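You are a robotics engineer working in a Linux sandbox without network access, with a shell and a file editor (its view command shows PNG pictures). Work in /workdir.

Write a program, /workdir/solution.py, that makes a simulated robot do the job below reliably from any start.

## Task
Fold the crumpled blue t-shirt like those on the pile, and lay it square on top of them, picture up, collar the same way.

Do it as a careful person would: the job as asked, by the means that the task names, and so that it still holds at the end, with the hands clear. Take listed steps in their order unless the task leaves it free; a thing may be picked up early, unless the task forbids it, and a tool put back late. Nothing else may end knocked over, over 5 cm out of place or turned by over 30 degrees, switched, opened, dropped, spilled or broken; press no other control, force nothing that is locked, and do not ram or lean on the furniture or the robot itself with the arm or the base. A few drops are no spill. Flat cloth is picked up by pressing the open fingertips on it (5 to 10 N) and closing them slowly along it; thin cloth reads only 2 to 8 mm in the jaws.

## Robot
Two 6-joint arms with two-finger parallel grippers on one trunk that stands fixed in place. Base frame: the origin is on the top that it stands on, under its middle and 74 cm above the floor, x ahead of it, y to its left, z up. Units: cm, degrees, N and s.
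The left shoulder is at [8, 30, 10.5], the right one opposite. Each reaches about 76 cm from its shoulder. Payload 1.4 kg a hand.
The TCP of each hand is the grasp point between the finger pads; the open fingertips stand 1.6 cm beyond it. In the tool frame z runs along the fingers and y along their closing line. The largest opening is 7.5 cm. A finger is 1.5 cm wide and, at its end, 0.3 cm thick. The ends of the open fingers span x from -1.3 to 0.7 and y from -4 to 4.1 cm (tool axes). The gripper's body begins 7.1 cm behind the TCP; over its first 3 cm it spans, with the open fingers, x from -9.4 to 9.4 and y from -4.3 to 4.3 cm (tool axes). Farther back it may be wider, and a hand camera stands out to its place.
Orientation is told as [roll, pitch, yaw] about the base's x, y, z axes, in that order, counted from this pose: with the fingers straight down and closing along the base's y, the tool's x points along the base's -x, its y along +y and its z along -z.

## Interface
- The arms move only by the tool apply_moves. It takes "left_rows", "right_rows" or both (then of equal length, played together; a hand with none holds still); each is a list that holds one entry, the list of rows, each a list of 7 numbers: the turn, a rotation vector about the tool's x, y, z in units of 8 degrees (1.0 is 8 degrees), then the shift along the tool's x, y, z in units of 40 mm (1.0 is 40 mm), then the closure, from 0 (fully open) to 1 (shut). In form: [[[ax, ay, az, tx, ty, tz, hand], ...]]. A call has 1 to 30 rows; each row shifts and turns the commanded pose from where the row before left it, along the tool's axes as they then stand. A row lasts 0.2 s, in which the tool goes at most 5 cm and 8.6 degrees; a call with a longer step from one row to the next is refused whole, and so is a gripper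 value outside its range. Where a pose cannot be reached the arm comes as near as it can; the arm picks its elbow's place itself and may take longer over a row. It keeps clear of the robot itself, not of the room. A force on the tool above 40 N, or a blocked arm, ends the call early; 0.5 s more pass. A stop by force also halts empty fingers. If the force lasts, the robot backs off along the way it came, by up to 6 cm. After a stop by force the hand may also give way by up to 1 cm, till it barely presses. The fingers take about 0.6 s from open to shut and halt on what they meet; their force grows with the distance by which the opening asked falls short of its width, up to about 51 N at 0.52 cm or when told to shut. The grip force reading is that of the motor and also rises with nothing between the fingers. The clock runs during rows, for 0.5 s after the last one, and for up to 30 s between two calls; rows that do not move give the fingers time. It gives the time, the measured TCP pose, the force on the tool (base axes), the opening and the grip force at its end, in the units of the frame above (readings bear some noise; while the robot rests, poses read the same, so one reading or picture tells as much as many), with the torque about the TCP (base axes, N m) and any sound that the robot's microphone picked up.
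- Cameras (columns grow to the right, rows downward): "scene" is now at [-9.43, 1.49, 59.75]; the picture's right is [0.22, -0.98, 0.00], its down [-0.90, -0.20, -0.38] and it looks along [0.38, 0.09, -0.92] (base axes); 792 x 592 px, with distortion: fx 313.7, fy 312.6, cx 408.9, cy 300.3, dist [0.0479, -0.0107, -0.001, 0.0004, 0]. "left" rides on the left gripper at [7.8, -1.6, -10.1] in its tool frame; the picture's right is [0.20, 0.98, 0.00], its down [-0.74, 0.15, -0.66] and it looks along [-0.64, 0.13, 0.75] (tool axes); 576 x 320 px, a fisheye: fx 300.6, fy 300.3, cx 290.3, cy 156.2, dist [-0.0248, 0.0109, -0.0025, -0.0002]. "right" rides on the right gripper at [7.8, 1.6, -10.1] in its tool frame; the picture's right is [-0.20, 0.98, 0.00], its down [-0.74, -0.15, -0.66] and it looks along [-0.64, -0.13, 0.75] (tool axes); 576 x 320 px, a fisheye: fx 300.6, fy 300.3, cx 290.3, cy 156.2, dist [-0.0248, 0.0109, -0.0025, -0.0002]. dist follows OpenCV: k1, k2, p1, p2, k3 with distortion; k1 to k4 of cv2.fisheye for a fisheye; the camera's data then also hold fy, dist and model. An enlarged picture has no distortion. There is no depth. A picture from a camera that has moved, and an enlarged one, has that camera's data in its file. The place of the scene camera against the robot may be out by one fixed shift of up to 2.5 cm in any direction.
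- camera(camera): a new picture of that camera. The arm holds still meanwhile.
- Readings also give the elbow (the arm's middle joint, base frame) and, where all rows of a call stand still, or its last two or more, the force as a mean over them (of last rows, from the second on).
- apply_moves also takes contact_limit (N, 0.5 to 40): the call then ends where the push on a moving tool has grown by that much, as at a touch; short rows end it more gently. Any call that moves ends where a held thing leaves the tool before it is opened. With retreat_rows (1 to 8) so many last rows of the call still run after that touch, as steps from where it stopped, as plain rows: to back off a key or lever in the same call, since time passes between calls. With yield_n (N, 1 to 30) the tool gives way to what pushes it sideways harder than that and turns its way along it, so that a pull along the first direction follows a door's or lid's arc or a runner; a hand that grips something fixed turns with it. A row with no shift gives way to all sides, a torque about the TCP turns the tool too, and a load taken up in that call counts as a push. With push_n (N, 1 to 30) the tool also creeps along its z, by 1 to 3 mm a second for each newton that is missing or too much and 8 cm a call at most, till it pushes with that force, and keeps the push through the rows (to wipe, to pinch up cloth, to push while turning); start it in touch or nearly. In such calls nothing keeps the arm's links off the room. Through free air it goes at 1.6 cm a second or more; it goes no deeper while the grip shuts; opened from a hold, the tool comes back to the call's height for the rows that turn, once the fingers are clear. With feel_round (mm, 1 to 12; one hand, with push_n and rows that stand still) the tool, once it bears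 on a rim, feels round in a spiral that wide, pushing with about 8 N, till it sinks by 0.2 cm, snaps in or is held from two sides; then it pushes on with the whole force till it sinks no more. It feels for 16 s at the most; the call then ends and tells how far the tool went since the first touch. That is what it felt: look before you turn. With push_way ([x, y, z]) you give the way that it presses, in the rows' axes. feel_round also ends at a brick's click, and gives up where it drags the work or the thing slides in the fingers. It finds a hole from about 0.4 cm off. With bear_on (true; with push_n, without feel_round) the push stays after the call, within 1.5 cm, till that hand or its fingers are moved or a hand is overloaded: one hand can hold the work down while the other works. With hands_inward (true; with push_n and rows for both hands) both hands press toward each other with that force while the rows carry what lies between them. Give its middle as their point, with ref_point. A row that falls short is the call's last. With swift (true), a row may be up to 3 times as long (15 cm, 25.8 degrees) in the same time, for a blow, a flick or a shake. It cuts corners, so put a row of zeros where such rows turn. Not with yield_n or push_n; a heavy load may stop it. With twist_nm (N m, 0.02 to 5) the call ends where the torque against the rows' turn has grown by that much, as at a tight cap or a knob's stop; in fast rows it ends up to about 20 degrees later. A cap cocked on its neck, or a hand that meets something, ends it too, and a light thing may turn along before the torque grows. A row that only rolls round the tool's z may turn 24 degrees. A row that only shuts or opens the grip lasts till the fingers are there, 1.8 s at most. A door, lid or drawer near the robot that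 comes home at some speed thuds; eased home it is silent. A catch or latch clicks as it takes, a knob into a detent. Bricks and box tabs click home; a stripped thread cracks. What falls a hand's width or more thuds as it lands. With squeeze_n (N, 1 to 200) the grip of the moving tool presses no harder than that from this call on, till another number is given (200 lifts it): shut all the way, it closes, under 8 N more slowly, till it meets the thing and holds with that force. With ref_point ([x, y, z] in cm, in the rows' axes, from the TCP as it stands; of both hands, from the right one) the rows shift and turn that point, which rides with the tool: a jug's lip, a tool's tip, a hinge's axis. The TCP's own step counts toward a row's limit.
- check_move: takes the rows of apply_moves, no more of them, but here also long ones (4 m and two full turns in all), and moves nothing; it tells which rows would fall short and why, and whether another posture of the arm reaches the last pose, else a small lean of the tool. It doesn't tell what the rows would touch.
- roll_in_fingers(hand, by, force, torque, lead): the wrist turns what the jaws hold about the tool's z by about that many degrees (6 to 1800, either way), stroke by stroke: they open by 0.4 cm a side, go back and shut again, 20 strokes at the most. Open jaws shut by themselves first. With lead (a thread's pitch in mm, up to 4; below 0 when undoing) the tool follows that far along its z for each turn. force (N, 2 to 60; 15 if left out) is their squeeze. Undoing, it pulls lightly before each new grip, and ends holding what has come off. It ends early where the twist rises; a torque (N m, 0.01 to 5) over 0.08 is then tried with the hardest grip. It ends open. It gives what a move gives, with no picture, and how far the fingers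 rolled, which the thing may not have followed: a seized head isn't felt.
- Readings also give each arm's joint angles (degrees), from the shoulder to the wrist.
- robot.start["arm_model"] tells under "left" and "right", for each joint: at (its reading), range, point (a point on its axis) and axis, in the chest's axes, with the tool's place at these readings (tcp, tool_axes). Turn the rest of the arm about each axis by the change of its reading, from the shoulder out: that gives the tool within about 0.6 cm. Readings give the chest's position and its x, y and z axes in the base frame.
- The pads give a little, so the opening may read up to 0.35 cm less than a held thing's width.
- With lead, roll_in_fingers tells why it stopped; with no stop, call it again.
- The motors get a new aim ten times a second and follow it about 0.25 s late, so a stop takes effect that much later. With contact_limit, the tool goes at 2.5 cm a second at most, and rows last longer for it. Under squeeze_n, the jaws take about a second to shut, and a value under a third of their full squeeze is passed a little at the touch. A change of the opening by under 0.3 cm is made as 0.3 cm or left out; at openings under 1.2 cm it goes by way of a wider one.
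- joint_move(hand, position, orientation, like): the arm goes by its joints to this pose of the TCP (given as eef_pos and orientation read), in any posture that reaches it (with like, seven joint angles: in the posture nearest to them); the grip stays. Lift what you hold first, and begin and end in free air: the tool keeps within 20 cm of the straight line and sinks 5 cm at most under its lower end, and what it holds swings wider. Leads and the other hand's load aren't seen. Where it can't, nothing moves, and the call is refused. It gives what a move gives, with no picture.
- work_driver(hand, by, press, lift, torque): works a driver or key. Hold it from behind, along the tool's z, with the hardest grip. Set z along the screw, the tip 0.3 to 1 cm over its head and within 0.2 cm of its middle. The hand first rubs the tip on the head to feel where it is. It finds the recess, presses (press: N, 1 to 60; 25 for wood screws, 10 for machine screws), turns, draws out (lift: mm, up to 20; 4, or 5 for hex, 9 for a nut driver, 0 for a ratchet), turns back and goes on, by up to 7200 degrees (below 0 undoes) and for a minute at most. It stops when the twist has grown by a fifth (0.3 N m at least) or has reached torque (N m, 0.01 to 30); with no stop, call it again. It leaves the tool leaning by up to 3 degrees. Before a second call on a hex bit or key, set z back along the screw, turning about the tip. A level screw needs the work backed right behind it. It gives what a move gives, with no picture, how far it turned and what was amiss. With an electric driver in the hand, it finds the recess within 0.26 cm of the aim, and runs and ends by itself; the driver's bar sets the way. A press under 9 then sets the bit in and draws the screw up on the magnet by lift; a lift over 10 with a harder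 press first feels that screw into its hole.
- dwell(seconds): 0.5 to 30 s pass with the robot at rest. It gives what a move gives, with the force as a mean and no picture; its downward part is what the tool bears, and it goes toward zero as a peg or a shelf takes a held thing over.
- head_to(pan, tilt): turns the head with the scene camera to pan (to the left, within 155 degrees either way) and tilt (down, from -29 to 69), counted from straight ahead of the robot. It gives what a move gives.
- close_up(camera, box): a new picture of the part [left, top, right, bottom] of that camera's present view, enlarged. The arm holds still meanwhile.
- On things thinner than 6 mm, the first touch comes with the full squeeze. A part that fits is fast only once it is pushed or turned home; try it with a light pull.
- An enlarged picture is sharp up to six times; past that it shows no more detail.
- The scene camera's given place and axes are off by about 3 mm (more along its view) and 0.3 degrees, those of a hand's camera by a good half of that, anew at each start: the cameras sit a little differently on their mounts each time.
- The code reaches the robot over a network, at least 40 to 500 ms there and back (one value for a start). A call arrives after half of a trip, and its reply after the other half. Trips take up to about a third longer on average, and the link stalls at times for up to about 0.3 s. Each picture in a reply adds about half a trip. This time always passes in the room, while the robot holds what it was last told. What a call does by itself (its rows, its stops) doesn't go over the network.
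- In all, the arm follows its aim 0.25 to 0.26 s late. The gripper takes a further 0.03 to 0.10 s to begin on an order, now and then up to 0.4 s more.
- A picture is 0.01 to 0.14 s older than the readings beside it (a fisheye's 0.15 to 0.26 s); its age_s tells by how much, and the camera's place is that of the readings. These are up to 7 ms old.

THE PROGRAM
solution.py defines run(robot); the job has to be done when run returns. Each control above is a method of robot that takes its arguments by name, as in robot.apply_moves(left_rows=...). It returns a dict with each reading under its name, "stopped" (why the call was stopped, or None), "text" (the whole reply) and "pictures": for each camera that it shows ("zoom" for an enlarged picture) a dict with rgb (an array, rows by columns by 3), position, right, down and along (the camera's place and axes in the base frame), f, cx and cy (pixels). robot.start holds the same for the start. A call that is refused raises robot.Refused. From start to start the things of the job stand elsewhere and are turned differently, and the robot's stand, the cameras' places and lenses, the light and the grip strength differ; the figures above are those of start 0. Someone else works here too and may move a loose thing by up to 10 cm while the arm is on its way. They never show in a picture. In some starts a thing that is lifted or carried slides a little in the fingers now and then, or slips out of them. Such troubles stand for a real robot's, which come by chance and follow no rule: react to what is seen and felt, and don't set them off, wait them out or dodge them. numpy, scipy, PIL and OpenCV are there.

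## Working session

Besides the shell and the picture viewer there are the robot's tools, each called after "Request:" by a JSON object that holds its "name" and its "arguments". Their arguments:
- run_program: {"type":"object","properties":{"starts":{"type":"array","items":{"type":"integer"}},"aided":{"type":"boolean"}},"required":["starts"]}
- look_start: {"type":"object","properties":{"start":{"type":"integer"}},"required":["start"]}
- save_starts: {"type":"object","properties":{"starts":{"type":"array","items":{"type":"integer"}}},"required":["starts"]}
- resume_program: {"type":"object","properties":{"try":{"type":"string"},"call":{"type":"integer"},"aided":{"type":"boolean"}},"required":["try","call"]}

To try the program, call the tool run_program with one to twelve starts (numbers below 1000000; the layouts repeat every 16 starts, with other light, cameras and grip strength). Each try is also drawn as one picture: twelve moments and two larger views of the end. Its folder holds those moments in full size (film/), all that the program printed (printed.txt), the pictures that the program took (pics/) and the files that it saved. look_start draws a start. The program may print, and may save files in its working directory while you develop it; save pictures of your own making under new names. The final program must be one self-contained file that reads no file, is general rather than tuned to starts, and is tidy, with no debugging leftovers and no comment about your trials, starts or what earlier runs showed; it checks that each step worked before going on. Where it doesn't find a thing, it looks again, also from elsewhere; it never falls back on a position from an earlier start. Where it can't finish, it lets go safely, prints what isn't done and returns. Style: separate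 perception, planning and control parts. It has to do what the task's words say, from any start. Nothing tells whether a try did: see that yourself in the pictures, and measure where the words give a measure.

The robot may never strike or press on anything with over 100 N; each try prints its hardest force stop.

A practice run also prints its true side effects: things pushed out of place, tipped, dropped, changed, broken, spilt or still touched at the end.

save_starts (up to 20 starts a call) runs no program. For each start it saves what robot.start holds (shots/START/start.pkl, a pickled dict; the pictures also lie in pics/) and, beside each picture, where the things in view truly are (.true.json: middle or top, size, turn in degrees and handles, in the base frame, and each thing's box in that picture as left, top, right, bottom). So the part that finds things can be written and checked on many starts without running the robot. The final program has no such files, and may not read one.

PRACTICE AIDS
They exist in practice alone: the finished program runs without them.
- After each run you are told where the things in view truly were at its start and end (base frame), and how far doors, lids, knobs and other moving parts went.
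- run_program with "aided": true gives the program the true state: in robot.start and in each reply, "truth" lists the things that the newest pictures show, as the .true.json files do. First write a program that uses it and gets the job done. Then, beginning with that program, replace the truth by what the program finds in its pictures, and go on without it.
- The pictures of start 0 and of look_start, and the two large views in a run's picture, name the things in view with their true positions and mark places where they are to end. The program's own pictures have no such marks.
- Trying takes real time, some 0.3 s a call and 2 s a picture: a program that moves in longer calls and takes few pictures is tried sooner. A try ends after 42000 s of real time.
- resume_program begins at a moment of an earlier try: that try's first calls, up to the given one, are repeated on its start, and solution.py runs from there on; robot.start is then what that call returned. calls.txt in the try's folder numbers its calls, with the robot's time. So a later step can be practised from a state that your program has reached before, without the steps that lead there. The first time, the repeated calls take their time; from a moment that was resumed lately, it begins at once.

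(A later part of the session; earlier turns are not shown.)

```bash
cd /workdir && cat src/d_steps.py
```

```text
# ======================================================================
# Planning: where to take the cloth and how to lay it
# ======================================================================

class CreasePlanner:
    """Chooses grasps and the way points of each laying. It moves nothing."""

    TUCK_ATTITUDES = {True: {"left": (-197, 0, 8), "right": (-10, 0, -20)}, False: {"left": (-180, 0, -10), "right": (15, 0, 10)}}

    def __init__(self, motion):
        self.motion, self.room, self.failed = motion, motion.room, []

    def crowding(self, points, margin, gap):
        """How badly cloth at these places would hang over the table's edge or lie on the pile."""
        return (shortfall(self.room.table.margin(points), margin) + shortfall(self.room.pile.distance(points), gap)).sum(-1)

    def grasp(self, side, xy, yaw, turn=180.0):
        """The cost and the grasp at xy that is easiest with this yaw, or with it turned by multiples of turn."""
        azimuth = self.motion.azimuth(side, xy)
        yaws = azimuth + wrap(yaw + turn * np.arange(round(360 / turn)) - azimuth)
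        poses = np.array([[*xy, self.room.floor(xy), a, lean, 0, 1] for a in yaws for lean in (0, -20, 20, 40)])
        costs = self.motion.trouble({side: poses}) + ((poses[:, 3] - azimuth) / 120) ** 2 + np.abs(poses[:, 4]) / 200
        return costs.min() + shortfall(self.room.table.margin(xy), 2.5), (xy, poses[costs.argmin(), 3:6])

    def best_grasp(self, side, sight, merit, depth=2.6):
        """The grasp behind the point of the outline that has the most merit, is in reach and has not just failed."""
        merit = np.where(sight.free, merit, -np.inf)
        for _ in range(40):
            index = merit.argmax()
            xy = sight.inside(index, depth)
            cost, grasp = self.grasp(side, xy, heading(xy - sight.outline.points[index]))
            if cost < 1.5 and np.isfinite(merit[index]) and all(norm(xy - place) > 2 for place in self.failed):
                return grasp
            merit[norm(sight.outline.points - sight.outline.points[index]) < 1.5] = -np.inf
        raise Setback(f"no edge of the shirt is in reach of the {side} hand")

    def loose_end(self, sight, laid_out):
        """A hand and its grasp on the end of a sleeve, if possible. The red side belongs in the right hand."""
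        offsets = sight.outline.points - sight.centre
        if laid_out:
            side = "right" if sight.print.stripes else "left"
            return side, self.best_grasp(side, sight, offsets @ unit(150))
        stitched = ndimage.uniform_filter1d(np.minimum(sight.outline.stitch, 0.06), 44, mode="wrap")
        return "right", self.best_grasp("right", sight, stitched + 0.0008 * norm(offsets))

    def tail(self, side, sight, held):
        """The grasp on the end that is farthest from the held place; where the print shows, on the collar's side."""
        offsets = sight.outline.points - held
        merit = norm(offsets)
        if sight.print.up is not None:
            merit = merit + 0.6 * offsets @ unit(sight.print.up) * (merit > merit.max() - 8)
        return self.best_grasp(side, sight, merit)

    def apex(self, sight, ends):
        """After a laying by two ends: one of them, and the corner of the lower edge that is farthest from it."""
        points, line = sight.outline.points, ends["left"] - ends["right"]
        depth = (points - ends["right"]) @ unit(heading(line) - 90)
        lower = np.minimum(depth - 0.7 * depth[sight.free].max(), 0)
        merits = {side: norm(points - ends[side]) + 0.5 * depth + 4 * lower + sight.outline.bend(2.0) / 30 for side in SIDES}
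        keeper = max(SIDES, key=lambda side: merits[side][sight.free].max())
        offsets, outward = points - ends[keeper], (ends[keeper] - ends[OTHER[keeper]]) / norm(line)
        return {keeper: self.best_grasp(keeper, sight, offsets @ outward - 0.5 * norm(offsets)),
                OTHER[keeper]: self.best_grasp(OTHER[keeper], sight, merits[keeper])}

    def hem_grasps(self, hem):
        """Both hands' grasps on the hem's corners; None where they are out of reach."""
        along = (hem[1] - hem[0]) / norm(hem[1] - hem[0])
        inward = turn2(90) @ along
        right, left = sorted([hem[0] + 2.5 * along + 2.3 * inward, hem[1] - 2.5 * along + 2.3 * inward], key=lambda xy: xy[1])
        normal = heading(left - right) - 90
        options = {"right": self.grasp("right", right, normal + 25, 360), "left": self.grasp("left", left, normal - 25, 360)}
        return None if max(cost for cost, _ in options.values()) > 1.5 else {side: option[1] for side, option in options.items()}

    @staticmethod
    def pair(stations, span, attitudes):
        """Way points for two hands so far apart, from stations (middle, z, heading from the right hand to the left)."""
        return {side: [goal(middle + sign * span / 2 * unit(line), z, np.add(attitudes[side], [line, 0, 0])) for middle, z, line in stations]
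                for side, sign in (("left", 1), ("right", -1))}

    def trail(self, side, xy):
        """One hand lets the shirt hang, and then draws it out across the table."""
        sign = 1 if side == "right" else -1
        lane = min(np.arange(19.0, 26.0), key=lambda x: self.crowding(np.array([[x + 9, 19 * sign], [x, -21 * sign]]), 4, 1) + (x - 24) ** 2 / 20)
        way = [goal((lane + dx, sign * y), z, (sign * 60, 30, 0))
               for dx, y, z in ((0, 8, 38.5), (0, 18.5, 51.5), (0, 18.5, 43.5), (-1, -15.5, 6.5), (-1, -19.5, 2.1))]
        return {side: [goal(xy, 13.5)] + way[:2]}, {side: way[2:]}

    def lane(self):
        """Where along y the hem of a hanging shirt has the most room in front of the robot."""
        return min(np.arange(-6.0, 8.0, 0.5), key=lambda y: self.crowding(np.array([[30.5, y - 16], [30.5, y + 16]]), 6, 4) + y * y / 20)

    def hang(self, places):
        """Both hands lift the shirt clear of the table."""
        span, middle = norm(places["left"] - places["right"]), (places["left"] + places["right"]) / 2
        line = 90 + wrap(heading(places["left"] - places["right"]) - 90)
        return self.pair([(middle, 12.5, line), (np.array([37.5, self.lane()]), 41, 90)], span, {"left": (-115, 20, 0), "right": (-65, 20, 0)})

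    def show_tail(self, span):
        """Lays the lower part of a hanging shirt flat, and gathers the rest behind it."""
        y, attitudes = self.lane(), {"left": (-115, 10, 0), "right": (-65, 10, 0)}
        return [self.pair([(np.array([x, y]), z, 90)], min(span, most), attitudes)
                for x, z, most in ((37.5, 38, 50), (14.3, 14.5, 38), (12.8, 8, 33), (14, 2.5, 31))]

    def spread(self, places):
        """Lets the shirt hang by its hem, turns it, and lays it flat with the collar to the left."""
        span, middle = norm(places["left"] - places["right"]), (places["left"] + places["right"]) / 2
        line = 90 + wrap(heading(places["left"] - places["right"]) - 90)
        marks = np.array([[6.8, 2], [6.8, 41], [16, 41]])
        corner = min((np.array(xy, float) for xy in itertools.product(range(13, 19), range(-25, -15))),
                     key=lambda xy: self.crowding(xy + marks, 5, 1) + ((xy - [16, -19]) ** 2).sum() / 10)
        end, attitudes = corner + [HALF_WIDTH, 1.0], {"left": (-115, 0, 0), "right": (-65, 0, 0)}
        hang = self.pair([(middle, 16.5, line), (np.array([32, 4]), 47, 70), (end + [0, 42], 47, 0)], span, attitudes)
        lay = self.pair([(end + [0, 42], 43, 0), (end + [0, 3], 4.6, 0), (end, 1.8, 0)], span, attitudes)
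        return hang, lay

    def fold_grasps(self, line, first):
        """The grasps on the two ends of a fold line: the right hand at the hem, the left one at the shoulder."""
        up = heading(line[1] - line[0])
        options = {side: self.grasp(side, xy, up + self.TUCK_ATTITUDES[first][side][0], 360) for side, xy in zip(("right", "left"), line)}
        return None if max(cost for cost, _ in options.values()) > 3.5 else {side: option[1] for side, option in options.items()}

    def strip_place(self, span, width):
        """Where the first fold of a strip has the most room: its middle and its heading."""
        bases = np.array([model.base for model in self.motion.models.values()])

        def cost(place):
            hem, up = np.array(place[:2]), place[2]
            marks = hem + np.array([[width, 0], [width, 40], [width - 3, 42], [0, 2], [0, 39]]) @ turn2(up - 90).T
            cramped = shortfall(norm(marks[3:, None] - bases), 14).sum() + shortfall(marks[3:, 0], 12).sum()
            return self.crowding(marks[:3], 0.3, 1) + cramped + (hem[0] - 16) ** 2 / 12 + (up - 90) ** 2 / 60

        *hem, up = min(itertools.product(np.arange(10, 20, 0.5), np.arange(-24, -10, 0.5), (84, 87, 90, 93)), key=cost)
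        return hem + (HEM_INSET + span / 2) * unit(up), up

    def tuck(self, places, width, first):
        """Lifts a fold line in over the shirt till its side hangs, and lays it outward so that the side ends up underneath."""
        span, middle = norm(places["left"] - places["right"]), (places["left"] + places["right"]) / 2
        line = heading(places["left"] - places["right"])
        edge, up = self.strip_place(span, width) if first else (middle, line)
        inward, attitudes = unit(up + (-90 if first else 90)), self.TUCK_ATTITUDES[first]
        stations = [(edge + s * inward, z, up) for s, z in (P["tuck1"] if first else P["tuck2"])]
        halfway = 0.6 * middle + 0.4 * stations[0][0], 0.6 * stations[0][1], line
        return self.pair([halfway, stations[0]], span, attitudes), self.pair(stations[1:], span + P["tstretch"], attitudes)

    @staticmethod
    def waist_grasps(strip):
        """Both hands' grasps on the line along which a strip is folded in half."""
        across = (strip.width / 2 - P["inset"]) * unit(strip.up - 90)
        return {"right": (strip.waist - across, (strip.up - 90, P["rlean"], 0)), "left": (strip.waist + across, (strip.up - 90, P["llean"], 0))}

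    def stack(self, places):
        """Lifts a strip by its waist, and lays the two hanging halves on the pile with the collar's half on top."""
        span, middle = norm(places["left"] - places["right"]), (places["left"] + places["right"]) / 2
        line, pile = heading(places["left"] - places["right"]), self.room.pile
        attitudes, turned = {"left": (0, P["llean"], 0), "right": (0, P["rlean"], 0)}, line + wrap(pile.up - 90 - line)

        def over_pile(path):
            return [(pile.centre + v * unit(pile.up), pile.height + z, turned) for v, z in path]

        lift = self.pair([(middle, P["lift"], line)], span, attitudes)
        return lift, self.pair(over_pile(P["carry"]), span + P["stretch"], attitudes), self.pair(over_pile(P["lay"]), span + P["stretch"], attitudes)
```

```bash
cd /workdir && cat src/e_control.py src/g_job.py
```

```text
# ======================================================================
# Control: arms and camera
# ======================================================================

OPENING = 7.5


def goal(xy=(None, None), z=None, attitude=(None, None, None), width=None):
    return xy[0], xy[1], z, *attitude, None if width is None else 1 - width / OPENING


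class Setback(Exception):
    """A step did not work as planned."""


class Hands:
    """Moves the arms along planned paths and keeps track of their commanded poses."""

    def __init__(self, robot, planner):
        self.robot, self.planner, self.reading, self.pose = robot, planner, robot.start, {}
        self.astray = True
        for side in SIDES:
            self.adopt_reading(side, 1 - self.width(side) / OPENING)

    def position(self, side):
        return self.reading[side + "_eef_pos"] + self.rotation(side).apply([0, 0, -TIP])

    def lag(self, side):
        return self.pose[side][:3] - self.position(side)

    def rotation(self, side):
        return Rotation.from_euler("xyz", self.reading[side + "_orientation"], degrees=True)

    def width(self, side):
        return self.reading[side + "_gripper_width"]

    def holds(self, side):
        return 0.08 < self.width(side) < 2.5 and self.pose[side][6] > 0.95

    def confirm(self, sides=SIDES):
        for side in sides:
            if not self.holds(side):
                raise Setback(f"the {side} hand holds nothing")

    def adopt_reading(self, side, grip):
        yaw, tilt, lean = self.rotation(side).as_euler("ZXY", degrees=True)
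        azimuth = self.planner.azimuth(side, self.position(side))
        self.pose[side] = np.r_[self.position(side), azimuth + wrap(yaw - azimuth), -lean, tilt, np.clip(grip, 0, 1)]

    def rows(self, side, path):
        """The rows that lead from the commanded pose through these poses."""
        poses = np.vstack([self.pose[side], path])
        axes = tool_axes(poses[:, 3:6])
        back = axes[:-1].swapaxes(1, 2)
        turns = Rotation.from_matrix(back @ axes[1:]).as_rotvec(degrees=True) / 8
        shifts = np.einsum("kij,kj->ki", back, np.diff(poses[:, :3] - TIP * axes[:, :, 2], axis=0)) / 4
        return [np.column_stack([turns, shifts, np.clip(poses[1:, 6], 0, 1)]).tolist()]

    def play(self, paths):
        """Runs one pose per row, and goes on after a row that fell only a little short."""
        done, count = 0, len(next(iter(paths.values())))
        while done < count:
            part = {side: path[done:done + 30] for side, path in paths.items()}
            try:
                self.reading = self.robot.apply_moves(**{side + "_rows": self.rows(side, path) for side, path in part.items()})
            except self.robot.Refused as refusal:
                raise Setback(f"a move was refused: {refusal}")
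            short = np.array(re.findall(r"row (\d+): [^;]*; short by ([\d.]+) cm and ([\d.]+) deg", self.reading["text"]), float).reshape(-1, 3)
            done += int(short[:, 0].min(initial=min(30, count - done)))
            self.pose.update({side: np.array(path[done - 1]) for side, path in paths.items()})
            trace(self)  # DEV
            self.astray = self.astray or len(short) > 0 or bool(self.reading["stopped"])
            if self.reading["stopped"] or (short[:, 1:] > [0.8, 5.0]).any():
                for side in paths:
                    self.adopt_reading(side, self.pose[side][6])
                raise Setback(self.reading["stopped"] or "a pose was out of reach")

    def reachable(self, paths):
        count = len(next(iter(paths.values())))
        picks = np.linspace(0, count - 1, min(count, 30)).round().astype(int)
        reply = self.robot.check_move(**{side + "_rows": self.rows(side, path[picks]) for side, path in paths.items()})
        if "fall short" in reply["text"]: log("   CHECK", reply["text"])  # DEV
        return "fall short" not in reply["text"]

    def move(self, ways, speed=22.0, rest=0, slack=SLACK):
        """Plans a move through the way points, with more clearance where the robot would refuse it, and runs it."""
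        for clearance in CLEARANCES:
            paths = self.planner.plan(self.pose, ways, speed, clearance, slack)
            audit(self, paths)  # DEV
            if self.reachable(paths):
                break
        self.play({side: np.vstack([path] + [path[-1:]] * rest) for side, path in paths.items()})

    def steadied(self, ways):
        """The way points, shifted against the present lag of the hands."""
        lags = {side: np.clip(self.lag(side), -2, 2) for side in ways}
        return {side: [(*(point[:3] + lags[side]), *point[3:]) for point in way] for side, way in ways.items()}

    def pinch(self, grasps, width):
        """Presses the open fingertips on the cloth at side -> (xy, attitude) and closes them along it. Empty hands try harder."""
        for effort in range(3):
            self.press_and_close({side: goal(xy, self.planner.room.floor(xy) - 0.55 - 0.5 * effort - 0.013 * norm(xy - self.planner.models[side].base),
                                             attitude, min(width + 0.8 * effort, 7.2)) for side, (xy, attitude) in grasps.items()}, 3.4 if effort else 9.5)
            grasps = {side: grasp for side, grasp in grasps.items() if not self.holds(side)}
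            if not grasps:
                return
        raise Setback("the fingers caught no cloth")

    def press_and_close(self, goals, height):
        for clearance in CLEARANCES:
            pressed = self.planner.settle(self.pose, goals, clearance)
            self.move({side: [pose + [0, 0, rise, 0, 0, 0, 0] for rise in (height, 3.4)] for side, pose in pressed.items()})
            turning = int(max(norm(pose[3:6] - self.pose[side][3:6]) for side, pose in pressed.items()) / 6)
            paths = {side: np.tile(pose, (10, 1)) for side, pose in pressed.items()}
            for side, path in paths.items():
                path[:, :2] += 0.6 * np.clip(self.lag(side)[:2], -0.8, 0.8)
                path[:, 2] += 1.6, 0.7, 0.2, 0.1, 0, -0.1, 0, -0.1, 0, 0.1
                path[3:9, 6], path[9, 6] = np.linspace(path[0, 6], 1, 6), 1
                paths[side] = np.vstack([np.linspace(self.pose[side], path[0], turning + 2)[1:-1], path])
            if self.reachable(paths):
                break
        self.play(paths)

    def stretch(self, most):
        """Moves the hands apart in steps till the cloth between them is taut, or they are so far apart."""
        while True:
            span = self.pose["left"][:3] - self.pose["right"][:3]
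            step, before = min(3.0, most - norm(span)), norm(self.position("left") - self.position("right"))
            if step < 1.5:
                return
            shift = np.r_[span / norm(span) * step / 4, np.zeros(4)]
            self.play({"left": self.pose["left"] + [shift, 2 * shift], "right": self.pose["right"] - [shift, 2 * shift]})
            after = norm(self.position("left") - self.position("right"))
            if norm(span) + step - after > 3.0 and after - before < 0.6 * step:
                self.play({"left": self.pose["left"] - [shift], "right": self.pose["right"] + [shift]})
                return

    def release(self, sides=SIDES, width=3.5):
        self.play({side: np.array([[*self.pose[side][:2], self.pose[side][2] + 0.15 * k, *self.pose[side][3:6], min(self.pose[side][6], 1 - opening / OPENING)]
                                   for k, opening in enumerate((width / 2, width, width))]) for side in sides})

    def park(self, sides=SIDES):
        """Takes the open hands up and out of the camera's view. After a cut-off move, their commanded poses are set anew."""
        self.move({side: [goal(z=max(self.pose[side][2], self.planner.room.floor(self.pose[side][:2]) + 9.5), width=4.0),
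                          goal(self.planner.models[side].base * [1, 0.97] + [19.5, 0], 20.5, (0, 20, 0))] for side in sides})
        if self.astray:
            for side in sides:
                axes = tool_axes(self.pose[side][3:6])
                self.reading = self.robot.joint_move(hand=side, position=(self.pose[side][:3] - TIP * axes[:, 2]).tolist(),
                                                     orientation=Rotation.from_matrix(axes * [-1, 1, -1]).as_euler("xyz", degrees=True).tolist())
                trace(self)  # DEV
            self.astray = len(sides) < len(SIDES)


class Eye:
    """Takes enlarged pictures with the head's camera and corrects the camera's place."""

    def __init__(self, robot):
        self.robot, self.shift, self.wide = robot, np.zeros(3), None

    def aim(self, pan, tilt):
        self.robot.head_to(pan=pan, tilt=tilt)
        self.wide = self.robot.camera(camera="scene")["pictures"]["scene"]

    def shoot(self, low, high):
        """A picture of the part of the table between these corners."""
        corners = raised(np.array(list(itertools.product(*zip(low, high)))), 0.0)
        pixels = project({key: np.asarray(value) for key, value in self.wide.items()}, corners - self.shift)
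        limit = np.array(self.wide["rgb"].shape[1::-1]) - 1
        box = np.r_[np.clip(pixels.min(0) - 8, 0, limit - 40), np.clip(pixels.max(0) + 8, 40, limit)]
        picture = self.robot.close_up(camera="scene", box=[int(v) for v in box])["pictures"]["zoom"]
        picture = {key: np.asarray(value) for key, value in picture.items()}
        return dict(picture, position=picture["position"] + self.shift)

    def calibrate(self):
        shift = camera_shift(self.shoot((-2, -30), (14, 30)))
        if shift is not None:
            self.shift = self.shift + shift
        return shift is not None
# ======================================================================
# Control: the job
# ======================================================================

class Job:
    """Looks at the shirt, does the step that its state calls for, and looks again."""

    AREA = (0, -42), (88, 52)
    STRIP_WIDTH = 17.4

    def __init__(self, robot):
        self.eye, self.room = Eye(robot), Room()
        motion = MotionPlanner(robot.start, self.room)
        self.hands, self.steps = Hands(robot, motion), CreasePlanner(motion)
        self.stage, self.ends = "heap", None

    def survey(self):
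        """Finds the camera's true place, the table and the pile."""
        self.hands.park()
        for pan, tilt in ((0, 58), (8, 64), (-8, 54)):
            self.eye.aim(pan, tilt)
            if self.eye.calibrate():
                picture = self.eye.shoot(*self.AREA)
                self.room.table = Table(picture)
                self.room.pile = find_pile(TopView(picture, self.room.table, *self.AREA, 5, 0.0))
                if self.room.pile:
                    return True
        return False

    def look(self):
        table = self.room.table
        wide = TopView(self.eye.shoot(*self.AREA), table, *self.AREA, 5, 0.0)
        self.room.pile = find_pile(wide) or self.room.pile
        patches = wide.patches(wide.cloth & ~self.room.pile.hides(wide.xy, 0.8), 60)
        if not patches:
            raise Setback("the shirt is not in view")
        low, high = wide.xy[patches[0]].min(0) - 3, wide.xy[patches[0]].max(0) + 3
        view = TopView(self.eye.shoot(low, high), table, low, high, 10, 0.4)
        patches = view.patches(view.cloth & ~self.room.pile.hides(view.xy, 0.8), 50)
        if not patches:
            raise Setback("the shirt is not in view")
        sight = Sight(view, patches[0], self.room)
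        keep(self, sight)  # DEV
        return sight

    def places(self):
        return {side: self.hands.pose[side][:2] for side in SIDES}

    def let_go(self):
        self.hands.release()
        self.hands.park()

    def take(self, grasps, width, thickest=2.5):
        try:
            self.hands.pinch(grasps, width)
            if max(self.hands.width(side) for side in grasps) > thickest:
                raise Setback("the fingers caught too many layers")
        except Setback:
            self.steps.failed += [xy for xy, _ in grasps.values()]
            raise
        self.steps.failed.clear()

    def draw_out(self, side, grasp):
        """Draws the shirt out by one loose end, and takes the opposite end with the other hand."""
        mark(self, "loose", {side: grasp})  # DEV
        self.take({side: grasp}, 3.5, 2.5 if self.steps.failed or self.stage != "heap" else 0.62)
        self.stage = "heap"
        hang, lay = self.steps.trail(side, grasp[0])
        self.hands.move(hang, rest=3)
        self.hands.confirm([side])
        self.hands.move(lay, speed=18)
        self.hands.confirm([side])
        grasp = self.steps.tail(OTHER[side], self.look(), self.places()[side])
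        mark(self, "tail", {OTHER[side]: grasp})  # DEV
        self.take({OTHER[side]: grasp}, 3.2)
        self.hang_out()

    def hang_out(self):
        """Lets the shirt hang between the hands and lays it so that its lower edge shows."""
        self.hands.move(self.steps.hang(self.places()), speed=20)
        self.hands.stretch(44.0)
        self.hands.confirm()
        ways = self.steps.show_tail(norm(self.places()["left"] - self.places()["right"]))
        self.hands.move({side: [way[side][0] for way in ways] for side in SIDES}, speed=16)
        ends = self.places()
        self.let_go()
        self.ends = ends

    def spread(self, grasps):
        self.take(grasps, 3.2)
        self.stage = "heap"
        hang, lay = self.steps.spread({side: xy for side, (xy, _) in grasps.items()})
        self.hands.move(hang, speed=18, rest=3)
        self.hands.confirm()
        self.hands.move(lay, speed=15)
        self.stage = "laid out"
        self.let_go()

    def tuck(self, grasps, first):
        self.take(grasps, P["topen"])
        hang, lay = self.steps.tuck({side: xy for side, (xy, _) in grasps.items()}, self.STRIP_WIDTH, first)
        self.hands.move(hang, speed=14, rest=2)
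        snap(self)  # DEV
        self.hands.confirm()
        self.hands.move(lay, speed=10)
        self.let_go()

    def stack(self, strip):
        grasps = self.steps.waist_grasps(strip)
        mark(self, "strip", grasps)  # DEV
        self.take(grasps, P["open"])
        lift, carry, lay = self.steps.stack({side: xy for side, (xy, _) in grasps.items()})
        self.hands.move(lift, speed=P["vlift"], rest=2, slack=P["slack"])
        snap(self)  # DEV
        self.hands.confirm()
        self.hands.move(carry, speed=P["vcarry"], rest=3, slack=P["slack"])
        snap(self)  # DEV
        self.hands.confirm()
        self.hands.move(self.hands.steadied(lay), speed=P["vlay"], slack=P["slack"])
        snap(self)  # DEV
        self.hands.release(width=P["release"])
        snap(self)  # DEV
        away = -5 * unit(self.room.pile.up)
        self.hands.move({side: [goal(xy + away, self.hands.pose[side][2] + 1)] for side, xy in self.places().items()}, speed=10)
        self.hands.park()

    def look_at_pile(self):
        low, high = self.room.pile.centre - 22, self.room.pile.centre + 22
        self.eye.shoot(*self.AREA)  # DEV
        view = TopView(self.eye.shoot(low, high), self.room.table, low, high, 10, self.room.pile.height + FOLDED_HEIGHT)
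        keep(self, None)  # DEV
        return view

    def advance(self):
        sight, ends, self.ends = self.look(), self.ends, None
        figure = sight.print.whole and Figure(sight)
        strip = figure and figure.strip(self.STRIP_WIDTH)
        if strip:
            self.stack(strip)
            mark(self, "done", {}, self.look_at_pile())  # DEV
            inspect(self)  # DEV
            return True
        line = figure and (figure.red_line(self.STRIP_WIDTH / 2 - P["bulge"]) or figure.orange_line(self.STRIP_WIDTH - P["bulge"]))
        grasps = line and self.steps.fold_grasps(line, figure.near is None)
        if grasps:
            mark(self, "tuck", grasps)  # DEV
            return self.tuck(grasps, figure.near is None)
        hem = sight.hem()
        grasps = hem is not None and not self.steps.failed and self.steps.hem_grasps(hem)
        if grasps:
            mark(self, "hem", grasps)  # DEV
            return self.spread(grasps)
        if ends:
            grasps = self.steps.apex(sight, ends)
            mark(self, "apex", grasps)  # DEV
            self.take(grasps, 3.2)
            return self.hang_out()
        return self.draw_out(*self.steps.loose_end(sight, self.stage == "laid out"))


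def run(robot):
    job = Job(robot)
    restore(job)  # DEV
    if not job.survey():
        print("Not done: the pile of folded shirts was not found.")
        return
    for _ in range(STEPS):
        try:
            if job.advance():
                return
        except Setback as setback:
            log("SETBACK", setback)  # DEV
            job.let_go()
        if enough(job): break  # DEV
    try: mark(job, "end", {}, job.look())  # DEV
    except Setback: pass  # DEV
```

```bash
cd /workdir && cat dev/devtools.py dev/x.py dev/mk.sh dev/lg.sh dev/sum.sh dev/see.py dev/zoom.py dev/res.py dev/both.sh dev/ed.py dev/pl.py
```

```text
import time, json, pickle
np.set_printoptions(precision=1, suppress=True, linewidth=220)
T0 = time.time()
def log(*a):
    with open("log.txt", "a") as f: print(*a, file=f)
def truth(h):
    t = h.reading.get('truth')
    if t:
        t = t['things'] if isinstance(t, dict) else t
        x = [x for x in t if x['name'] == 'blue t-shirt']
        if x: h.sh = x[0]
    return getattr(h, 'sh', None)
def trace(h):
    import traceback
    a = h.reading
    names = [f.name for f in traceback.extract_stack()[:-2] if f.filename.endswith('solution.py')][-2:]
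    L = f"[{'>'.join(names)}] t={a['t']} w={time.time()-T0:.0f} " + (f"STOP {a['stopped']} " if a['stopped'] else "")
    for k in SIDES:
        L += f"| {k[0]} {h.position(k)} e{h.position(k) - h.pose[k][:3]} a{h.pose[k][3:6].round().astype(int)} F{a[k + '_force'][2]} w{a[k + '_gripper_width']} "
    x = truth(h)
    if x: L += f"\n      H{x['own_corners'][:2]} S{x['own_corners'][2:]} N{x['neck']} open {x['lies_open']} top {x['top_z']}".replace(", ", ",")
    log(L)
    extra = [l for l in a["text"].split("\n") if not l.startswith(("t:", "left_", "right_", "chest", "head pan", "left joints allow", "right joints allow"))]
    if any(extra): log("   TEXT", extra, a.get("left_joint angles"), a.get("right_joint angles"))
    with open("states.txt", "a") as f: print(repr(str(a["t"])), ":", {k: h.pose[k].round(4).tolist() for k in SIDES}, ",", file=f)
def audit(h, paths):
    n = len(next(iter(paths.values())))
    tr = h.planner.trouble({k: paths.get(k, np.tile(h.pose[k], (n, 1))) for k in SIDES})
    if tr.max() > 0.6: log(f"   audit trouble {tr.max():.1f} at row {tr.argmax()} of {n}")
def restore(job):
    h = job.hands; st = globals().get("STATES", {})
    ts = [t for t in st if float(t) <= h.reading.get("t", 0) + 1e-6]
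    if ts:
        t = max(ts, key=float)
        for k in SIDES:
            h.pose[k] = np.array(st[t][k])
            if globals().get("OLD_TCP"): h.pose[k][:3] += TIP * tool_axes(h.pose[k][3:6])[:, 2]
        log("state restored", t)
    if "OLD_PILE" in globals():
        old = Pile.__new__(Pile); old.__dict__.update({k: np.array(v) if isinstance(v, list) else v for k, v in OLD_PILE.items()})
        globals()["find_pile"] = lambda view: old
        init = Table.__init__
        def patched(self, picture): init(self, picture); self.edge = np.array(OLD_EDGE)
        Table.__init__ = patched
    shoot = job.eye.shoot
    def spy(low, high):
        job.last = getattr(job, 'last', [])[-1:] + [(shoot(low, high), low, high)]; return job.last[-1][0]
    job.eye.shoot = spy
COUNT = [0]
class Done(Exception): pass
run0 = run
def run(robot):
    try: run0(robot)
    except Done: pass
def keep(job, sight):
    job.sight = sight; COUNT[0] += 1
    pickle.dump(dict(pics=job.last, white=job.room.table.white, edge=job.room.table.edge, pile=vars(job.room.pile), truth=truth(job.hands), t=job.hands.reading['t'], ends=getattr(job, 'ends', None)), open(f"look{COUNT[0]:02d}.pkl", "wb"))
def mark(job, label, grasps, sight=None):
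    log("==", COUNT[0], label, {k: (np.asarray(g[0]), np.asarray(g[1])) for k, g in grasps.items()}, "t", job.hands.reading['t'])
    if label in P.get("stop", ()): raise Done()
    with open("marks.txt", "a") as f: print(json.dumps([COUNT[0], label, {k: [*map(float, g[0]), *map(float, g[1])] for k, g in grasps.items()}]), file=f)
def enough(job): return job.hands.reading['t'] - job.hands.robot.start.get('t', 0) > LIMIT

def snap(job):
    if P.get("snap", 1):
        xy = (job.hands.pose["left"][:2] + job.hands.pose["right"][:2]) / 2
        job.hands.robot.camera(camera="scene")
P = dict(slack=(14, 11, 24), bulge=0.8, topen=4.0, tstretch=0.3, tuck1=[(18, 16.5), (8.5, 6.5), (3.5, 2.2), (0.5, 1.1)], tuck2=[(13.5, 15.5), (7, 6.3), (2.5, 2.4), (0, 1.2)], inset=2.2, rlean=42, llean=-10, open=7.0, lift=24, carry=[(13, 24)], lay=[(13, 21.5), (-6, 4.0), (-8.8, 2.8)], vlift=14, vcarry=16, vlay=11, release=3.0, stretch=0.8, snap=0)

def inspect(job):
    h, pile = job.hands, job.room.pile
    u, v = pile.axes.T
    t = truth(h)
    if t: log("RESULT corners", ((np.array(t["corners"])[:, :2] - pile.centre) @ pile.axes).tolist(), "top", t["top_z"], t)
    job.eye.shoot(pile.centre - 15, pile.centre + 15)
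    if not P.get("inspect", 1): return
    try:
        h.move({"right": [goal(pile.centre - 19 * u - 4 * v, 9, (pile.up - 90, 35, 0), 7.5)]}); h.robot.camera(camera="right")
        h.move({"right": [goal(pile.centre - 22 * v - 6 * u, 12, (pile.up - 30, 25, 0))]}); h.robot.camera(camera="right")
        h.park(["right"])
        h.move({"left": [goal(pile.centre + 19 * v - 2 * u, 10, (pile.up - 175, 25, 0), 7.5)]}); h.robot.camera(camera="left")
        h.park(["left"])
    except Setback as e: log("inspect", e)
P.update(snap=1, stop=("loose", "hem", "apex"), tstretch=0.8, bulge=1.1,
  tuck1=[(30, 33), (25, 21.5), (8.5, 4.5), (5, 2.0), (0.5, 1.2)], tuck2=[(14, 15.5), (6.5, 4.6), (3, 2.0), (-1.5, 1.2)],
  lift=22, carry=[(12, 22)], lay=[(11.5, 20), (8.5, 16.5), (-6, 4.0), (-8.8, 2.8)])
def snap(job):
    job.hands.robot.camera(camera="right"); job.hands.robot.camera(camera="left")
#!/bin/bash
# mk.sh limit [extra.py] [try]
cd /workdir/dev
{ cat ../src/a_head.py ../src/b_view.py ../src/c_shirt.py ../src/d_motion.py ../src/d_steps.py ../src/e_control.py ../src/g_job.py devtools.py; echo "STEPS = 40"; echo "LIMIT = $1"
if [ -n "$3" ]; then echo "STATES = {"; cat ../runs/$3/states.txt; echo "}"
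python3 - <<PY
import pickle,numpy as np,glob
n="$3".split('_')[1]
f=sorted(glob.glob('../runs/$3/look01.pkl'))[0]
print("OLD_PILE =", {k:(v.tolist() if isinstance(v,np.ndarray) else float(v)) for k,v in pickle.load(open(f,'rb'))['pile'].items()})
print("OLD_EDGE =", pickle.load(open(f,'rb'))['edge'].tolist())
PY
fi; if [ -n "$2" ]; then cat $2; fi; } > ../solution.py; python3 -m py_compile ../solution.py; date
#!/bin/bash
grep -E "^\[|H\[|strip|^==|SETBACK|RESULT|audit|CHECK|TEXT" /workdir/runs/$1/log.txt | sed -E 's/w=[0-9]+ //; s/ +/ /g; s/e\[[^]]*\]//g; s/np.float64//g; s/array//g' | cut -c1-${2:-150}
#!/bin/bash
for r in $(ls -d /workdir/runs/$1* | sort -V); do echo "$(basename $r): $(grep -E '^==|SETBACK' $r/log.txt | sed -E 's/\{.*\} t//; s/== //; s/SETBACK/!/' | tr '\n' '|' | cut -c1-400)"; done
# see.py cols scale  run_glob[:looks] ...   montage of looks with marks
exec(open('/workdir/dev/per.py').read())
def log(*a): pass
LOW,HIGH=np.array([2.,-38]),np.array([66.,46])
def objs(d):
    room=Room(); t=Table.__new__(Table); t.white,t.edge=d['white'],d['edge']; room.table=t
    p=Pile.__new__(Pile); p.__dict__.update(d['pile']); room.pile=p; return room
def sight_of(d):
    room=objs(d); pic,low,high=d['pics'][-1]
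    v=TopView(pic,room.table,low,high,10,0.4)
    ps=v.patches(v.cloth&~room.pile.hides(v.xy,0.8),50)
    return Sight(v,ps[0],room),room
def marks(run):
    m={}
    if os.path.exists(run+'/marks.txt'):
        for l in open(run+'/marks.txt'):
            k,label,g=json.loads(l); m.setdefault(k,[]).append((label,g))
    return m
def tile(f,scale=5):
    d=pickle.load(open(f,'rb')); run=os.path.dirname(f); k=int(f[-6:-4]); s,room=sight_of(d)
    v=TopView(d['pics'][0][0],room.table,LOW,HIGH,scale,0.4); im=img(v)
    z=TopView(d['pics'][-1][0],room.table,LOW,HIGH,scale,0.4); lo,hi=d['pics'][-1][1:]
    m=((v.xy>lo)&(v.xy<hi)).all(-1); im[m]=img(z)[m]
    im=np.ascontiguousarray((255*(im/255.)**0.7).astype(np.uint8))
    for p,st,fr in zip(s.outline.points[::2],s.outline.stitch[::2],s.free[::2]):
        if st>0.03: cv2.circle(im,px(v,p),1,(0,255,255),-1)
    t=d.get('truth')
    if t:
        for i,c in enumerate(t['own_corners']): cv2.circle(im,px(v,c),3,(0,0,255) if i<2 else (0,160,0),-1)
        cv2.circle(im,px(v,t['neck']),3,(255,255,255),-1)
    lab=''
    for label,g in marks(run).get(k,[]):
        lab+=' '+label
        for side,(x,y,yaw,*_) in g.items():
            col=(255,0,255) if side=='left' else (0,140,255); c=np.array([x,y]); u=unit(yaw+90)*1.8
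            cv2.line(im,px(v,c-u),px(v,c+u),col,2); cv2.line(im,px(v,c),px(v,c+unit(yaw)*1.5),col,1)
    return im,f"{run.split('/')[-1].replace('_start','s')} #{k}{lab} t{d['t']:.0f}"
if __name__=='__main__':
    files=[]
    for a in sys.argv[3:]:
        pat,_,ks=a.partition(':')
        for run in sorted(glob.glob('/workdir/runs/'+pat),key=lambda r:[int(x) for x in re.findall(r'\d+',r)]):
            fs=sorted(glob.glob(run+'/look*.pkl'))
            if ks: fs=[fs[int(k)-(int(k)>0)] for k in ks.split(',') if len(fs)>=abs(int(k))]
            files+=fs
    ts=[tile(f,float(sys.argv[2])) for f in files]
    sheet([t[0] for t in ts],int(sys.argv[1]),1.0,[t[1] for t in ts])
# zoom.py cols scale low_x low_y high_x high_y run:looks ...
import sys
args=sys.argv[1:]; sys.argv=sys.argv[:1]
src=open('/workdir/dev/see.py').read().split("if __name__")[0]; exec(src)
def files_of(args):
    files=[]
    for a in args:
        pat,_,ks=a.partition(':')
        for run in sorted(glob.glob('/workdir/runs/'+pat),key=lambda r:[int(x) for x in re.findall(r'\d+',r)]):
            fs=sorted(glob.glob(run+'/look*.pkl'))
            if ks: fs=[fs[int(k)-(int(k)>0)] for k in ks.split(',') if len(fs)>=abs(int(k))]
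            files+=fs
    return files
def name(f): return f.split('/')[-2].replace('_start','s')+'#'+f[-6:-4]
if __name__=='__main__':
    cols,scale=int(args[0]),float(args[1]); lo,hi=np.array(args[2:4],float),np.array(args[4:6],float)
    ims=[];names=[]
    for f in files_of(args[6:]):
        d=pickle.load(open(f,'rb')); room=objs(d)
        v=TopView(d['pics'][0][0],room.table,lo,hi,scale,0.4); im=img(v,330)
        z=TopView(d['pics'][-1][0],room.table,lo,hi,scale,0.4); l,h=d['pics'][-1][1:]
        m=((v.xy>l)&(v.xy<h)).all(-1); im[m]=img(z,330)[m]
        t=d.get('truth')
        if t:
            for i,c in enumerate(t['own_corners']): cv2.circle(im,px(v,c),3,(0,0,255) if i<2 else (0,160,0),-1)
        ims.append(im); names.append(name(f))
    sheet(ims,cols,1.0,names)
import sys,glob,cv2,numpy as np,re
sys.path.insert(0,'/workdir/dev'); from mont import mont
fs=[]
for pat in sys.argv[3:]:
  for r in sorted(glob.glob('/workdir/runs/'+pat),key=lambda r:[int(x) for x in re.findall(r'\d+',r)]):
    if 'RESULT' not in open(r+'/log.txt').read(): continue
    fs+=[sorted(glob.glob(r+'/pics/*zoom.png'))[-1]]
    if sys.argv[1] in '24': fs+=sorted(glob.glob(r+'/pics/*right.png'))[-2:]+sorted(glob.glob(r+'/pics/*left.png'))[-1:]
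mont(fs,int(sys.argv[1]),int(sys.argv[2]))
#!/bin/bash
# both.sh run looks : top views + result views
cd /workdir
python3 dev/zoom.py 3 10 6 -26 50 32 $1:$2; cp pics/t.png pics/a.png
python3 dev/mont.py 4 435 $(ls runs/$1/pics/*zoom.png | tail -1) $(ls runs/$1/pics/*_{right,left}.png | sort | tail -${3:-3})
python3 -c "
import cv2,numpy as np
a=cv2.imread('pics/a.png');b=cv2.imread('pics/t.png');cv2.imwrite('pics/t.png',np.vstack([a,b]))"
def sub(f,a,b,n=1):
    p='/workdir/'+(f if '/' in f else 'src/'+f); s=open(p).read(); assert s.count(a)>=1,(f,a); open(p,'w').write(s.replace(a,b) if n==0 else s.replace(a,b,n))
def redef(f,name,new,indent='    '):
    import re
    p='/workdir/'+(f if '/' in f else 'src/'+f); s=open(p).read()
    m=re.search(r'^(%s@staticmethod\n)?%sdef %s\(.*?(?=^\n*(%s(def |@)|class |def |# ==)|\Z)'%(indent,indent,name,indent),s,re.S|re.M); assert m,name
    open(p,'w').write(s[:m.start()]+(new.strip('\n')+'\n' if new.strip() else '')+(s[m.end():] if new.strip() else s[m.end():].lstrip('\n')))
import sys,pickle,time
exec(''.join(open('/workdir/src/'+f).read() for f in ('a_head.py','b_view.py','c_shirt.py','d_motion.py','d_steps.py','e_control.py')))
np.set_printoptions(precision=1,suppress=True,linewidth=200)
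def setup(n,run=None):
    import glob
    d=pickle.load(open(run or sorted(glob.glob(f'/workdir/runs/*_start{n}/look01.pkl'))[0],'rb'))
    room=Room(); t=Table.__new__(Table); t.white,t.edge=d['white'],d['edge']; room.table=t
    p=Pile.__new__(Pile); p.__dict__.update(d['pile']); room.pile=p
    m=MotionPlanner(pickle.load(open(f'/workdir/shots/{n}/start.pkl','rb')),room); return m,CreasePlanner(m)
def show(m,poses,ways,every=4):
    p=m.plan(poses,ways,18,1.4); n=len(next(iter(p.values()))); full={k:p.get(k,np.tile(poses[k],(n,1))) for k in SIDES}; tr=m.trouble(full)
    for i in list(range(0,n-1,every))+[n-1]: print('  ',i,full['left'][i][:6],full['right'][i][:6],f'{tr[i]:.1f}')
    print('max trouble',tr.max().round(1)); return {k:full[k][-1] for k in SIDES}
```

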